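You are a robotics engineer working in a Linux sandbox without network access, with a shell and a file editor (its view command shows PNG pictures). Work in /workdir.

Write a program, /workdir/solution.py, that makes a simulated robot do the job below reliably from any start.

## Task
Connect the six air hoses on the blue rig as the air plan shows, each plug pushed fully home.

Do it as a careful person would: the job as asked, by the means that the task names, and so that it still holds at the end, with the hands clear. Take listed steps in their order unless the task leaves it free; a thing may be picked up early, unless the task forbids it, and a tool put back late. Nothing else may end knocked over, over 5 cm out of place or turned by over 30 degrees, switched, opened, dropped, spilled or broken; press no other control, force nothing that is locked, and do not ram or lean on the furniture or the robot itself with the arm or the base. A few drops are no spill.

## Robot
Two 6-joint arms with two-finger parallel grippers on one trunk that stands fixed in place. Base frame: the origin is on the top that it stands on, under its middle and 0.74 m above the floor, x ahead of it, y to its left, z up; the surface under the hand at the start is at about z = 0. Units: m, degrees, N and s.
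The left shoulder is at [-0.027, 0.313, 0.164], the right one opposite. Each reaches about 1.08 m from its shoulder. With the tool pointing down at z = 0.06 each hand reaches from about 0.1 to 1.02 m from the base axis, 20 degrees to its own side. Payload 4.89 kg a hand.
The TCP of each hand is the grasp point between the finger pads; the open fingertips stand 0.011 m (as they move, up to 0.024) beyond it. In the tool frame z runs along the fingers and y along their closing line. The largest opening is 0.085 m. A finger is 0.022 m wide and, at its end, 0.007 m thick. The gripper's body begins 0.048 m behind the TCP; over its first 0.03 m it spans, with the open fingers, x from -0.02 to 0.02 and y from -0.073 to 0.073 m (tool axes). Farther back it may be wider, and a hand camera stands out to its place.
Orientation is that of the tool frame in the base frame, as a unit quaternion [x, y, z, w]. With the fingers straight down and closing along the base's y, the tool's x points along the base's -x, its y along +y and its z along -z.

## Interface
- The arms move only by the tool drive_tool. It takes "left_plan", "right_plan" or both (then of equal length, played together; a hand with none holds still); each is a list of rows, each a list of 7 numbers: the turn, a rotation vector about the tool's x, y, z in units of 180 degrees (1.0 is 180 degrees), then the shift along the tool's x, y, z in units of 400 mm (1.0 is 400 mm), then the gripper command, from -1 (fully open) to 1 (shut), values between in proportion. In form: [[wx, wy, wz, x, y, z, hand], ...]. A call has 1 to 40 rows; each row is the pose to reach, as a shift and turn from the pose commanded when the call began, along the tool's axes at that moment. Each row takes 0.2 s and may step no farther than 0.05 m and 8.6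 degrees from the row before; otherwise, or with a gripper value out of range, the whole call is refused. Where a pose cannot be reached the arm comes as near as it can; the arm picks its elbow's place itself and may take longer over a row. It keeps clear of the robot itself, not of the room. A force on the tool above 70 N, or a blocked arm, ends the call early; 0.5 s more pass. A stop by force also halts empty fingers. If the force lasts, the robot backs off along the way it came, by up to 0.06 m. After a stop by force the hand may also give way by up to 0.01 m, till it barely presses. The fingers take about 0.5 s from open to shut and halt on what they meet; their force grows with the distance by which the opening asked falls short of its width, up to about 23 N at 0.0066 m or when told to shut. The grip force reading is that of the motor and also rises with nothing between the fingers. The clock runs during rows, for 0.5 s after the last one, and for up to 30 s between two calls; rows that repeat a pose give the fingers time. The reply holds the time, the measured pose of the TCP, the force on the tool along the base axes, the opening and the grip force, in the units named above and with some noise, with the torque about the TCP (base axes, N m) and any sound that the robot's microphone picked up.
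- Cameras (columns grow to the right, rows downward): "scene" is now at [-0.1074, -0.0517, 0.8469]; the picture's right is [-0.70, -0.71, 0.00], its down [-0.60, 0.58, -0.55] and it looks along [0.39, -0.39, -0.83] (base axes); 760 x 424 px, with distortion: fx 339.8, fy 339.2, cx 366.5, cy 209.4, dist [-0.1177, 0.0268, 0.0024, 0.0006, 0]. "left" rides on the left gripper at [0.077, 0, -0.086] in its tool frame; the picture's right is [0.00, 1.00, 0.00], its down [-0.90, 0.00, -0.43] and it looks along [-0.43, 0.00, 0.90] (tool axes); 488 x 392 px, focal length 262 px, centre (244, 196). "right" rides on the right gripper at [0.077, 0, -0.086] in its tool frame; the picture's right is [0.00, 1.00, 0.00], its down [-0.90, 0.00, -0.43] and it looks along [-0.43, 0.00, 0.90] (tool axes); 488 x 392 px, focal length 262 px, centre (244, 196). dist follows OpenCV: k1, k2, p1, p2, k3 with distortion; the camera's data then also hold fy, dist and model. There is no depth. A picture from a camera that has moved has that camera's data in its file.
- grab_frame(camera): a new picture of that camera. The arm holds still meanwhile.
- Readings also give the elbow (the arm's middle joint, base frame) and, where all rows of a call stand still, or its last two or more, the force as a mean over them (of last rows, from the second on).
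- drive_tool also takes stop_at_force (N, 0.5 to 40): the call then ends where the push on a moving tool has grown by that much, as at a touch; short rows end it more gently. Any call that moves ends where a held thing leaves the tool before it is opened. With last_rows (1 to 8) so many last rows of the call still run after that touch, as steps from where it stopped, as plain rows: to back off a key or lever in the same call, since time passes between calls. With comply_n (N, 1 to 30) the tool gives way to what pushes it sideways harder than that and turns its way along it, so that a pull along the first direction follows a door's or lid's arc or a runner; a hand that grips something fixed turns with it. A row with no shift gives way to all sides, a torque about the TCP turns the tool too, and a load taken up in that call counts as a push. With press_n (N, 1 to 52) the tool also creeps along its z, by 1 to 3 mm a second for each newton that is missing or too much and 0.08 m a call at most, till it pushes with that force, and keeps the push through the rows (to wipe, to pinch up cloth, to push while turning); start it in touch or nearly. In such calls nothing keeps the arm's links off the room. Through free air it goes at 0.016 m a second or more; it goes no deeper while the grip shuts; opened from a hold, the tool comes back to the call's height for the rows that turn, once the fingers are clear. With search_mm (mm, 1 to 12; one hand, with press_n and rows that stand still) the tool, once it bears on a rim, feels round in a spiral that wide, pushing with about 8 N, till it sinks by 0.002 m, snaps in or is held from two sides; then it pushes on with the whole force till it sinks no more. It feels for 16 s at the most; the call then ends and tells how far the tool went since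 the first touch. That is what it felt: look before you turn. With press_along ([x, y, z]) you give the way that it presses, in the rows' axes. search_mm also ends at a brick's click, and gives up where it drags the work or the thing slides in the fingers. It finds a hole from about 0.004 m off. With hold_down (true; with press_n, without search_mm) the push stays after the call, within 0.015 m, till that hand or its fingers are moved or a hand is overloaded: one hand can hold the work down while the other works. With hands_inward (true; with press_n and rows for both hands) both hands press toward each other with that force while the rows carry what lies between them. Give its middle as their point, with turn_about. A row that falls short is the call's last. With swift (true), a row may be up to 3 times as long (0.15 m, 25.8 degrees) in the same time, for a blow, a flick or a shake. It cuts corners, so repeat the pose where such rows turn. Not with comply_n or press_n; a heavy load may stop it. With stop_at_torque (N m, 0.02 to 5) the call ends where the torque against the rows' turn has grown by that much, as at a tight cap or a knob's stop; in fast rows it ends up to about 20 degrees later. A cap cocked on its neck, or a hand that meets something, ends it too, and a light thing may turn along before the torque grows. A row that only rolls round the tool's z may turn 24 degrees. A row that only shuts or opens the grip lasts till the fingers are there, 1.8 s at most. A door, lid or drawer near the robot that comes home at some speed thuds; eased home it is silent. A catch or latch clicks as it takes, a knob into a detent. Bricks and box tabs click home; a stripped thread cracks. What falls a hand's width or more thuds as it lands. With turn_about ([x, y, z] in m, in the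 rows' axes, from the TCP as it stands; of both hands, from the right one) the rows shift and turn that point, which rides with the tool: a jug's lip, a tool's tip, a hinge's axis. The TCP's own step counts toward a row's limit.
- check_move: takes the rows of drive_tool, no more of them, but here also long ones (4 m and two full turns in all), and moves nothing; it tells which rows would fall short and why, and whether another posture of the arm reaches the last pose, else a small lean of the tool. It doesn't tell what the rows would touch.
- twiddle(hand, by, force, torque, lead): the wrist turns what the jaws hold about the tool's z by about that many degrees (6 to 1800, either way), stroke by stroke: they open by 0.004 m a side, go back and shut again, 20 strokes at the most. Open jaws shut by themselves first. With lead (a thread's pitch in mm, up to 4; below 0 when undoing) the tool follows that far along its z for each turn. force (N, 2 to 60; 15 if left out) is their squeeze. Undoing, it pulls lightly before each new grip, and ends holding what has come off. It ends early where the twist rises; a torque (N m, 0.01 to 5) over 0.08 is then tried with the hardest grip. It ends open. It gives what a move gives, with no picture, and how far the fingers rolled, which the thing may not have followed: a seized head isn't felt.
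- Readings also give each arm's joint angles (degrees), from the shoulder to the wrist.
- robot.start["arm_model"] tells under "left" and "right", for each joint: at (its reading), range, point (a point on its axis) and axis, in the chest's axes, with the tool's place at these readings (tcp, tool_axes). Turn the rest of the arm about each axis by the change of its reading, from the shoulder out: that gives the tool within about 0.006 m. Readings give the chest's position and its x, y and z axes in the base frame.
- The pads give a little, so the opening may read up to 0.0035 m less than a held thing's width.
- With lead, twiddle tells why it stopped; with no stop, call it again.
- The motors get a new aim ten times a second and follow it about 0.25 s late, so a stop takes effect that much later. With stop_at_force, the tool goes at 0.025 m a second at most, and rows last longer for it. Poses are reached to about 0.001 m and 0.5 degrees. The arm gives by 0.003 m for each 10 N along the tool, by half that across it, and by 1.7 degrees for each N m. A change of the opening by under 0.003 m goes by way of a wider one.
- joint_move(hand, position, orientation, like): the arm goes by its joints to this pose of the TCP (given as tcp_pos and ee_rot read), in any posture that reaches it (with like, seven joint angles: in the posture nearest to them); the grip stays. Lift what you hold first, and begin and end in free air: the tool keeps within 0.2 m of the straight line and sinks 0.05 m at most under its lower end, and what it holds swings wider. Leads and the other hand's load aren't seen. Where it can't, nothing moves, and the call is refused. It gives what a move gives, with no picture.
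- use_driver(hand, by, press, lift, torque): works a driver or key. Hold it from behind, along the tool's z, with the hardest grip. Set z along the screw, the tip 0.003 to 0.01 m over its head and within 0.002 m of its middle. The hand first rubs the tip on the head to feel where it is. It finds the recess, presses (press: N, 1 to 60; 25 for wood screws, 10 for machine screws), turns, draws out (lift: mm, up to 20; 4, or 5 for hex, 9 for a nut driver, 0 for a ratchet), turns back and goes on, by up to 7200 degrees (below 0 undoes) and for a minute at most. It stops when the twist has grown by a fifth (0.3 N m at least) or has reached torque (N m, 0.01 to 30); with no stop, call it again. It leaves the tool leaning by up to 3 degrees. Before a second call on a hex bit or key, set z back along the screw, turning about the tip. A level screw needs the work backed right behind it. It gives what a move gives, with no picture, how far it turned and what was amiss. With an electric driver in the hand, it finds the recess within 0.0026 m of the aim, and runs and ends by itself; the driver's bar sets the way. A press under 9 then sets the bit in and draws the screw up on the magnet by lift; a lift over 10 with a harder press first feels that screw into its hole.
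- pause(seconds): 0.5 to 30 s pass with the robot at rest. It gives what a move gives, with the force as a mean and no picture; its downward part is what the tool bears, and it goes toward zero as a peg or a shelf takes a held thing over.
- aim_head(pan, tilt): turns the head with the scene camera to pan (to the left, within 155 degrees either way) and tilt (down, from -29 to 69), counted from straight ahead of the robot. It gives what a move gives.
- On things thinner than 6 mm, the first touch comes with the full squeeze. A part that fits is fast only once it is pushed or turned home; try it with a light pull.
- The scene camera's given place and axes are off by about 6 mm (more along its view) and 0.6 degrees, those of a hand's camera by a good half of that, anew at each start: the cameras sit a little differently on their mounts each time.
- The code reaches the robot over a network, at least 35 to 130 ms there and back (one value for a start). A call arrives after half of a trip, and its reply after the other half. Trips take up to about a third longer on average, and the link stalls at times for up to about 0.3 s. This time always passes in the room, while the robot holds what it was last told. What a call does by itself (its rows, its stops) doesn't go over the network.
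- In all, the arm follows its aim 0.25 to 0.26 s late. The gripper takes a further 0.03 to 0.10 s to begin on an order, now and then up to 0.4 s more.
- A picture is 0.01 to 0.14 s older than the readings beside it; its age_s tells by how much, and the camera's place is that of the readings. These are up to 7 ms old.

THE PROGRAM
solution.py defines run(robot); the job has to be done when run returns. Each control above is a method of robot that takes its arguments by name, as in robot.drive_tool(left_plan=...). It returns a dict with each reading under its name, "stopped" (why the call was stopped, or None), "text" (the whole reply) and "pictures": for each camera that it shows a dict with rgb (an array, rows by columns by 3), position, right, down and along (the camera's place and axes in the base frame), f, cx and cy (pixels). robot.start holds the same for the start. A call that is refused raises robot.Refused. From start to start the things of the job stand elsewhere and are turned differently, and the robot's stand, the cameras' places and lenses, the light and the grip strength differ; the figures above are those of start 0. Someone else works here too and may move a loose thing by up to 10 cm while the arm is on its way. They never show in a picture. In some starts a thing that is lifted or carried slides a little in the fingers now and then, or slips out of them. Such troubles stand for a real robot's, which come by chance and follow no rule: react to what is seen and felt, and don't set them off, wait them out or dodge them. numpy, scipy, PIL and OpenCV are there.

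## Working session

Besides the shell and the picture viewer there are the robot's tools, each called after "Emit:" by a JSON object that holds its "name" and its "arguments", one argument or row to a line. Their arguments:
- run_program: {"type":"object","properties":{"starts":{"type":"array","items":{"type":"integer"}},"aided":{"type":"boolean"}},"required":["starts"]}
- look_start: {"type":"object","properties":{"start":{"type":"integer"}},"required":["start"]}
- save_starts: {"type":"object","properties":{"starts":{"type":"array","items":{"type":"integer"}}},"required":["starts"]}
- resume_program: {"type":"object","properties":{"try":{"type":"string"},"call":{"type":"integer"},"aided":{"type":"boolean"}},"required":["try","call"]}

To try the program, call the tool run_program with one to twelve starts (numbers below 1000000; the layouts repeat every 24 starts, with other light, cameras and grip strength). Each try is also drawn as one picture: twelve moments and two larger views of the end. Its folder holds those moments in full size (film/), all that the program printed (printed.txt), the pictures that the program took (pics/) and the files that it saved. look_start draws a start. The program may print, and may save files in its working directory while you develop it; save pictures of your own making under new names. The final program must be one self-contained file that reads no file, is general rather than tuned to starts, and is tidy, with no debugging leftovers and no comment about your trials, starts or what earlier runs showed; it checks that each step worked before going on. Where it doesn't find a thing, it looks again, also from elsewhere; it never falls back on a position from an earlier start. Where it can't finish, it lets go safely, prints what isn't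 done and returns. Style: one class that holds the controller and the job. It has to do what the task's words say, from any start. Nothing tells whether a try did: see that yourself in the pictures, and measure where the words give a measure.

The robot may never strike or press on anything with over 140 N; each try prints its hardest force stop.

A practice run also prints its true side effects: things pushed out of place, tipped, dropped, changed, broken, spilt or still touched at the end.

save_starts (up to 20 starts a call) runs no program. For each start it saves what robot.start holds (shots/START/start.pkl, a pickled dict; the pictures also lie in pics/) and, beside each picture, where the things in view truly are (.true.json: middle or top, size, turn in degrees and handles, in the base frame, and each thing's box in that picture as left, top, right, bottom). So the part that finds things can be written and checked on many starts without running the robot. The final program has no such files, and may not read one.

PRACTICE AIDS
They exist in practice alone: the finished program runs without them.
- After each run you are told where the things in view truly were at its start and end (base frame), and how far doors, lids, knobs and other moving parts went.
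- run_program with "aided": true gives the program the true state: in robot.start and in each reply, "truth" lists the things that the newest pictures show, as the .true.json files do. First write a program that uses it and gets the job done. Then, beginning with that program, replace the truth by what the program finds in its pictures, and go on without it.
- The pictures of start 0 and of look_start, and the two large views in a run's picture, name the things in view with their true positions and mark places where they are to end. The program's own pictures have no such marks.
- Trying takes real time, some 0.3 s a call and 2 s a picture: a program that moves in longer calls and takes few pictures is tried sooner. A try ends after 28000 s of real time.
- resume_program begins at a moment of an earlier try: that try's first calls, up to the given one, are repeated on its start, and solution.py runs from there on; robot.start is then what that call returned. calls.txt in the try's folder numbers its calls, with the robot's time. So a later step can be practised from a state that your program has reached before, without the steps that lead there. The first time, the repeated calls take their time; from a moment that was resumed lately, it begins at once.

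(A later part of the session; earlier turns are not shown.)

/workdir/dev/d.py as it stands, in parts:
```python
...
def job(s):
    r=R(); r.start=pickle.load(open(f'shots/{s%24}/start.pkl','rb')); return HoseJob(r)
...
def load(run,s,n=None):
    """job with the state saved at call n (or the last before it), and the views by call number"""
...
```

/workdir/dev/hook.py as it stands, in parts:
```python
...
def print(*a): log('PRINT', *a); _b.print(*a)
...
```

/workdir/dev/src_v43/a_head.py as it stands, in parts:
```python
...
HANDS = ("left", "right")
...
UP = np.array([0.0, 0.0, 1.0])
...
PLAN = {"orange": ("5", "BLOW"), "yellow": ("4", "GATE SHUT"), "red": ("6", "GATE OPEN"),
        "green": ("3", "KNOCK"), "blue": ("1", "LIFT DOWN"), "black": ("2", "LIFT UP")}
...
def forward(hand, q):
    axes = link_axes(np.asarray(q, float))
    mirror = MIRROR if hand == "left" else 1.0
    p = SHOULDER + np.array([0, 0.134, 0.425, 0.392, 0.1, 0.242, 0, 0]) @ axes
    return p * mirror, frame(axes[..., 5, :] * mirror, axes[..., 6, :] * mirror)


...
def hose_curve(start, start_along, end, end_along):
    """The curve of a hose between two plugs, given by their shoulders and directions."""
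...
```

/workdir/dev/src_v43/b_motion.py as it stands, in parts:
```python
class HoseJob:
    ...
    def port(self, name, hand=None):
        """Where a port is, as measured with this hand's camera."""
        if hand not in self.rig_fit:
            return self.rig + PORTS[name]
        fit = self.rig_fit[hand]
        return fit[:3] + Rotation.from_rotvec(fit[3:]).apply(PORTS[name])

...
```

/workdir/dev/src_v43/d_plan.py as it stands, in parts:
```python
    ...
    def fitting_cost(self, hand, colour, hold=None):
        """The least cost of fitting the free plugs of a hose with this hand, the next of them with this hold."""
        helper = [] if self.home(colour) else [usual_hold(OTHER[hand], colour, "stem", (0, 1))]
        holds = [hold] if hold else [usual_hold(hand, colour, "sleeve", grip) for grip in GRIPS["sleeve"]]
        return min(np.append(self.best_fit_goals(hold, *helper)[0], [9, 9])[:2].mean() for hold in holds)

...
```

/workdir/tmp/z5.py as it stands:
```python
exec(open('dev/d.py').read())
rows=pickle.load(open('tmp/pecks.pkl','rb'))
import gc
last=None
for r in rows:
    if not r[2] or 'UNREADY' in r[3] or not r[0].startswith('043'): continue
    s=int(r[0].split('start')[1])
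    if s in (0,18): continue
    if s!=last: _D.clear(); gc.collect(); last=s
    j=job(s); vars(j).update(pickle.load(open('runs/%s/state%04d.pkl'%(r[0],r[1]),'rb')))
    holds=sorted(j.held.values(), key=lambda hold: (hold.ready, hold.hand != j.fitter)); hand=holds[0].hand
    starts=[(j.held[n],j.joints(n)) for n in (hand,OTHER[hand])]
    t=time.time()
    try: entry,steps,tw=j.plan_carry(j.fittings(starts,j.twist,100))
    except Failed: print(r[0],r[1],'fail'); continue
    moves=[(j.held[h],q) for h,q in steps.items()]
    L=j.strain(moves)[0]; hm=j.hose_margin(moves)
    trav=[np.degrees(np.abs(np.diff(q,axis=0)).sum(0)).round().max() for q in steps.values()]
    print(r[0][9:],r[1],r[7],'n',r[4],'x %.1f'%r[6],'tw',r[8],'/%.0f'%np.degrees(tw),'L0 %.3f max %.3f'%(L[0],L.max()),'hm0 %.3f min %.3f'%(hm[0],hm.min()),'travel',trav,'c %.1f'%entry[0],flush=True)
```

```bash
cd /workdir && timeout 500 python tmp/z5.py 2>&1 | cut -c1-130
```

```text
10 59 True n 1 x -1.5 tw 34 /34 L0 0.207 max 0.207 hm0 0.035 min 0.015 travel [np.float64(177.0), np.float64(127.0)] c 0.4
10 130 True n 3 x -3.3 tw -4 /-4 L0 0.223 max 0.234 hm0 0.042 min 0.025 travel [np.float64(96.0), np.float64(110.0)] c 0.6
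10 199 False n 1 x -0.7 tw 4 /4 L0 0.143 max 0.227 hm0 0.021 min 0.021 travel [np.float64(97.0), np.float64(139.0)] c 0.4
10 232 True n 3 x 1.2 tw -1 /-74 L0 0.223 max 0.252 hm0 0.007 min 0.000 travel [np.float64(105.0), np.float64(37.0)] c 1.1
10 299 True n 1 x -1.5 tw -7 /-7 L0 0.224 max 0.224 hm0 0.035 min 0.008 travel [np.float64(86.0), np.float64(95.0)] c 0.5
10 368 True n 3 x 1.1 tw -7 /-7 L0 0.237 max 0.237 hm0 0.006 min 0.000 travel [np.float64(143.0), np.float64(77.0)] c 0.3
10 434 True n 4 x 0.6 tw 11 /11 L0 0.217 max 0.250 hm0 0.044 min 0.001 travel [np.float64(100.0), np.float64(162.0)] c 0.8
11 79 True n 2 x 0.2 tw 43 /43 L0 0.218 max 0.218 hm0 0.045 min 0.001 travel [np.float64(115.0), np.float64(193.0)] c 0.6
11 148 True n 2 x -2.1 tw 86 /86 L0 0.227 max 0.252 hm0 0.020 min 0.020 travel [np.float64(101.0), np.float64(309.0)] c 0.6
11 211 True n 1 x -1.5 tw 13 /13 L0 0.237 max 0.257 hm0 0.039 min 0.004 travel [np.float64(221.0), np.float64(84.0)] c 0.6
11 287 True n 2 x -1.4 tw -67 /-67 L0 0.227 max 0.227 hm0 0.028 min 0.005 travel [np.float64(150.0), np.float64(115.0)] c 2.3
11 356 False n 2 x -1.6 tw 17 /17 L0 0.220 max 0.220 hm0 0.017 min 0.001 travel [np.float64(202.0), np.float64(37.0)] c 1.5
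11 393 True n 1 x -1.6 tw 11 /14 L0 0.247 max 0.247 hm0 0.009 min -0.018 travel [np.float64(107.0), np.float64(95.0)] c 1.1
11 495 False n 15 x -9.6 tw 123 /123 L0 0.134 max 0.166 hm0 0.038 min 0.016 travel [np.float64(114.0), np.float64(50.0)] c 2.4
11 550 True n 3 x 1.4 tw -13 /9 L0 0.286 max 0.286 hm0 0.008 min 0.006 travel [np.float64(119.0), np.float64(74.0)] c 3.1
12 86 True n 2 x -2.1 tw -3 /-3 L0 0.232 max 0.232 hm0 0.030 min 0.000 travel [np.float64(115.0), np.float64(130.0)] c 0.4
12 209 True n 2 x -0.8 tw -1 /-18 L0 0.218 max 0.255 hm0 0.022 min -0.002 travel [np.float64(60.0), np.float64(62.0)] c 0.9
12 605 True n 8 x -1.3 tw -68 /-68 L0 0.219 max 0.219 hm0 0.024 min 0.024 travel [np.float64(80.0), np.float64(87.0)] c 0.8
12 674 True n 2 x -1.2 tw 62 /62 L0 0.226 max 0.235 hm0 0.023 min -0.024 travel [np.float64(226.0), np.float64(73.0)] c 4.6
12 746 True n 5 x -5.5 tw 55 /55 L0 0.189 max 0.228 hm0 0.043 min 0.037 travel [np.float64(77.0), np.float64(123.0)] c 1.3
15 67 True n 1 x -1.7 tw 76 /76 L0 0.217 max 0.220 hm0 0.027 min 0.027 travel [np.float64(95.0), np.float64(78.0)] c 0.5
15 130 True n 2 x -1.8 tw 19 /19 L0 0.261 max 0.261 hm0 0.026 min 0.026 travel [np.float64(115.0), np.float64(45.0)] c 0.3
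15 193 True n 2 x -1.3 tw 61 /61 L0 0.226 max 0.226 hm0 0.032 min 0.005 travel [np.float64(219.0), np.float64(100.0)] c 0.8
15 313 True n 2 x -0.8 tw -14 /-14 L0 0.203 max 0.225 hm0 0.017 min 0.002 travel [np.float64(152.0), np.float64(111.0)] c 0.4
15 382 True n 1 x -0.6 tw 4 /26 L0 0.228 max 0.228 hm0 0.036 min 0.011 travel [np.float64(36.0), np.float64(98.0)] c 0.3
15 445 False n 13 x 0.4 tw -56 /-56 L0 0.222 max 0.236 hm0 0.021 min 0.021 travel [np.float64(71.0), np.float64(169.0)] c 1.0
15 531 False n 1 x -0.8 tw -0 /29 L0 0.223 max 0.223 hm0 0.012 min 0.011 travel [np.float64(108.0), np.float64(91.0)] c 1.0
16 64 True n 2 x -0.6 tw 40 /40 L0 0.220 max 0.220 hm0 0.024 min 0.000 travel [np.float64(141.0), np.float64(108.0)] c 0.3
16 255 True n 10 x -2.5 tw 72 /72 L0 0.220 max 0.242 hm0 0.040 min 0.014 travel [np.float64(204.0), np.float64(82.0)] c 2.0
16 327 True n 1 x -1.4 tw -82 /-82 L0 0.232 max 0.232 hm0 0.028 min -0.006 travel [np.float64(109.0), np.float64(95.0)] c 0.7
16 393 True n 4 x -1.7 tw -28 /-28 L0 0.223 max 0.223 hm0 0.040 min 0.000 travel [np.float64(191.0), np.float64(97.0)] c 0.4
16 459 True n 5 x -1.3 tw 228 /228 L0 0.222 max 0.271 hm0 0.021 min 0.003 travel [np.float64(211.0), np.float64(44.0)] c 1.7
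16 542 True n 4 x 2.7 tw 46 /37 L0 0.228 max 0.228 hm0 0.023 min 0.001 travel [np.float64(50.0), np.float64(132.0)] c 1.7
19 168 True n 3 x 1.2 tw -5 /-57 L0 0.217 max 0.217 hm0 0.009 min 0.000 travel [np.float64(86.0), np.float64(87.0)] c 0.5
19 237 True n 2 x -0.6 tw 43 /43 L0 0.226 max 0.256 hm0 0.021 min 0.021 travel [np.float64(92.0), np.float64(69.0)] c 0.2
19 300 True n 2 x 0.4 tw 66 /66 L0 0.242 max 0.242 hm0 0.017 min 0.000 travel [np.float64(207.0), np.float64(52.0)] c 0.7
19 363 True n 1 x -0.6 tw -9 /-9 L0 0.221 max 0.221 hm0 0.038 min 0.034 travel [np.float64(129.0), np.float64(107.0)] c 0.2
19 432 True n 3 x -2.0 tw -123 /-123 L0 0.197 max 0.197 hm0 0.039 min 0.036 travel [np.float64(68.0), np.float64(58.0)] c 1.3
19 554 True n 1 x -0.6 tw 1 /1 L0 0.216 max 0.216 hm0 0.034 min 0.003 travel [np.float64(112.0), np.float64(57.0)] c 1.0
20 65 False n 1 x -1.3 tw 180 /180 L0 0.224 max 0.232 hm0 0.017 min 0.011 travel [np.float64(98.0), np.float64(101.0)] c 1.9
20 100 True n 1 x -0.8 tw -8 /-27 L0 0.219 max 0.219 hm0 0.008 min 0.008 travel [np.float64(131.0), np.float64(101.0)] c 0.2
20 164 True n 3 x 1.1 tw -13 /-5 L0 0.225 max 0.241 hm0 0.014 min 0.006 travel [np.float64(92.0), np.float64(54.0)] c 0.1
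20 235 True n 4 x -3.3 tw -28 /-104 L0 0.216 max 0.232 hm0 0.035 min 0.034 travel [np.float64(104.0), np.float64(136.0)] c 1.1
20 402 True n 2 x -2.2 tw 10 /8 L0 0.218 max 0.218 hm0 0.043 min 0.029 travel [np.float64(26.0), np.float64(110.0)] c 0.2
20 473 False n 5 x -6.7 tw -106 /-106 L0 0.208 max 0.208 hm0 0.040 min 0.005 travel [np.float64(150.0), np.float64(94.0)] c 1.6
20 591 True n 2 x -3.6 tw 22 /1 L0 0.221 max 0.230 hm0 0.051 min -0.000 travel [np.float64(188.0), np.float64(54.0)] c 1.3
3 81 True n 2 x -0.3 tw 55 /55 L0 0.215 max 0.215 hm0 0.031 min 0.010 travel [np.float64(252.0), np.float64(92.0)] c 0.4
3 148 True n 2 x -2.8 tw 54 /54 L0 0.218 max 0.218 hm0 0.026 min 0.002 travel [np.float64(148.0), np.float64(108.0)] c 0.4
3 214 True n 2 x -0.8 tw 14 /14 L0 0.229 max 0.229 hm0 0.030 min -0.008 travel [np.float64(231.0), np.float64(95.0)] c 0.6
3 278 True n 1 x -1.1 tw -27 /-27 L0 0.217 max 0.217 hm0 0.037 min 0.008 travel [np.float64(130.0), np.float64(74.0)] c 0.3
3 345 True n 2 x -1.4 tw 16 /35 L0 0.240 max 0.243 hm0 0.012 min 0.011 travel [np.float64(37.0), np.float64(54.0)] c 0.4
5 60 False n 16 x -8.0 tw -364 /-364 L0 0.211 max 0.256 hm0 0.015 min 0.015 travel [np.float64(100.0), np.float64(66.0)] c 1.3
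5 197 True n 1 x 0.2 tw -22 /-19 L0 0.229 max 0.242 hm0 0.020 min 0.020 travel [np.float64(72.0), np.float64(55.0)] c 0.3
5 277 True n 1 x -0.6 tw -1 /-1 L0 0.223 max 0.230 hm0 0.008 min 0.004 travel [np.float64(231.0), np.float64(61.0)] c 0.5
5 347 True n 1 x -1.8 tw -14 /-14 L0 0.222 max 0.256 hm0 0.037 min 0.003 travel [np.float64(150.0), np.float64(135.0)] c 0.2
5 435 True n 3 x -4.6 tw -4 /12 L0 0.224 max 0.224 hm0 0.035 min 0.031 travel [np.float64(83.0), np.float64(101.0)] c 0.4
5 509 True n 2 x -0.8 tw 27 /113 L0 0.202 max 0.202 hm0 0.017 min 0.001 travel [np.float64(81.0), np.float64(130.0)] c 1.5
5 612 True n 2 x -1.2 tw -61 /-61 L0 0.253 max 0.253 hm0 0.048 min 0.001 travel [np.float64(107.0), np.float64(134.0)] c 2.2
8 135 True n 4 x -0.1 tw 151 /151 L0 0.247 max 0.247 hm0 0.012 min 0.008 travel [np.float64(203.0), np.float64(51.0)] c 1.4
8 204 True n 1 x -0.3 tw -6 /-6 L0 0.227 max 0.227 hm0 0.015 min 0.014 travel [np.float64(94.0), np.float64(56.0)] c 0.5
8 268 True n 1 x -1.0 tw -348 /-348 L0 0.235 max 0.271 hm0 0.025 min 0.025 travel [np.float64(118.0), np.float64(59.0)] c 1.2
8 346 False n 1 x -0.1 tw -87 /-87 L0 0.214 max 0.233 hm0 0.018 min -0.006 travel [np.float64(128.0), np.float64(118.0)] c 0.8
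8 377 True n 2 x -2.1 tw 1 /3 L0 0.233 max 0.238 hm0 0.007 min 0.001 travel [np.float64(168.0), np.float64(129.0)] c 0.2
```

```bash
cd /workdir && cat > tmp/z8.py <<'E'
exec(open('dev/d.py').read())
for s,n in ((5,300),(10,300),(11,300),(16,330),(15,300),(19,370)):
    for order in (('green','blue','black'),('green','black','blue'),('black','green','blue'),('black','blue','green')):
        j=job(s); st=sorted(glob.glob(f'runs/043_start{s}/state*.pkl'))[-1]; vars(j).update(pickle.load(open(st,'rb')))
        j.held={}; j.loose={}; j.blocked=[]; j.refused={h:[] for h in HANDS}
        for h in HANDS: j.aim[h]=forward(h,j.parking[h])
        j.seated={p:c for c in ('orange','yellow','red') for p in PLAN[c]}
        j.hoses={c:hose_curve(j.port(PLAN[c][0]),-UP,j.port(PLAN[c][1]),-UP) for c in ('orange','yellow','red')}
        out=[]
        for c in order:
            j.plans={}
            out.append('%s %s'%(c[:3],' '.join('%.2f'%j.fitting_cost(h,c) for h in HANDS)))
            for p in PLAN[c]: j.seated[p]=c
            j.hoses[c]=hose_curve(j.port(PLAN[c][0]),-UP,j.port(PLAN[c][1]),-UP)
        print(s,j.rig[:2].round(2),' | '.join(out),flush=True)
E
timeout 550 python tmp/z8.py; grep -h "^PECK" runs/04[0-3]_start*/log.txt | awk '{print $2}' | sort | uniq -c; grep -h "^NOSNAP" runs/04[0-3]_start*/log.txt | awk '{print $2}' | sort | uniq -c
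```

```text
5 [ 0.35 -0.36] gre 0.02 0.07 | blu 0.05 0.36 | bla 0.52 0.75
5 [ 0.35 -0.36] gre 0.02 0.07 | bla 0.03 0.10 | blu 0.67 0.97
5 [ 0.35 -0.36] bla 0.03 0.05 | gre 0.94 0.97 | blu 0.73 1.06
5 [ 0.35 -0.36] bla 0.03 0.05 | blu 0.59 0.74 | gre 1.10 1.21
10 [ 0.3  -0.01] gre 0.03 0.05 | blu 0.05 0.57 | bla 0.64 0.82
10 [ 0.3  -0.01] gre 0.03 0.05 | bla 0.07 0.26 | blu 0.18 1.07
10 [ 0.3  -0.01] bla 0.07 0.05 | gre 0.77 0.80 | blu 0.18 1.07
10 [ 0.3  -0.01] bla 0.07 0.05 | blu 0.18 0.68 | gre 1.48 1.40
11 [ 0.35 -0.36] gre 0.02 0.08 | blu 0.02 0.37 | bla 0.59 0.80
11 [ 0.35 -0.36] gre 0.02 0.08 | bla 0.03 0.18 | blu 0.65 1.08
11 [ 0.35 -0.36] bla 0.03 0.05 | gre 0.96 1.09 | blu 0.75 1.07
11 [ 0.35 -0.36] bla 0.03 0.05 | blu 0.69 0.71 | gre 1.63 1.58
16 [ 0.3  -0.01] gre 0.03 0.05 | blu 0.05 0.45 | bla 0.64 0.79
16 [ 0.3  -0.01] gre 0.03 0.05 | bla 0.07 0.25 | blu 0.18 1.04
16 [ 0.3  -0.01] bla 0.07 0.05 | gre 0.77 0.80 | blu 0.18 1.04
16 [ 0.3  -0.01] bla 0.07 0.05 | blu 0.18 0.66 | gre 1.48 1.39
15 [ 0.35 -0.36] gre 0.02 0.08 | blu 0.05 0.16 | bla 0.60 0.86
15 [ 0.35 -0.36] gre 0.02 0.08 | bla 0.03 0.18 | blu 0.63 1.10
15 [ 0.35 -0.36] bla 0.03 0.05 | gre 0.94 1.02 | blu 0.63 1.08
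15 [ 0.35 -0.36] bla 0.03 0.05 | blu 0.63 0.72 | gre 1.59 1.36
19 [ 0.35 -0.36] gre 0.02 0.07 | blu 0.02 0.34 | bla 0.59 0.79
19 [ 0.35 -0.36] gre 0.02 0.07 | bla 0.03 0.14 | blu 0.69 0.89
19 [ 0.35 -0.36] bla 0.03 0.05 | gre 0.97 1.04 | blu 0.73 0.90
19 [ 0.35 -0.36] bla 0.03 0.05 | blu 0.57 0.68 | gre 1.31 1.35
     12 1
     11 2
     11 3
     12 4
     15 5
     11 6
     12 BLOW
     25 GATE
     13 KNOCK
     20 LIFT
      3 1
      5 2
      1 4
      4 5
      1 BLOW
      2 GATE
      2 KNOCK
      5 LIFT
```

```bash
cd /workdir && diff -rq src dev/src_v43 && echo "src unchanged"; ls runs | tail -3; cat b.sh lg.sh lf.sh
```

```text
src unchanged
043_start3
043_start5
043_start8
cd /workdir; cat src/*.py dev/hook.py dev/${1:-r1}.py > solution.py; python3 -m pyflakes solution.py 2>/dev/null | head; python3 -c "import ast;ast.parse(open('solution.py').read())"
# usage: lg.sh RUN START [from-pattern]
grep -v "press_n\|stop_at_force': 8} $\|^  File\|^    [a-z~^]\|^Traceback\|^During\|^$\|^     " /workdir/runs/$(printf %03d $1)_start$2/log.txt | cut -c1-${W:-210}
# usage: lf.sh RUN START [lines before]: the failures with what led to them
W=${W:-230} sh /workdir/lg.sh $1 $2 | grep -v "^PRINT\|^ ! \|give_way\|^<run_path\|^Keyboard\|choose_pick" | sed "s/stopped in row//; s/ hand): the force on the tool chang.*/)/; s/{'stop_at_force': \(.*\)}/sf\1/" | grep -B${3:-7} "^ !!\|NOSNAP\|BLOCK\|SHORT\|^CHECK \[.[A-Z0-9]"
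```

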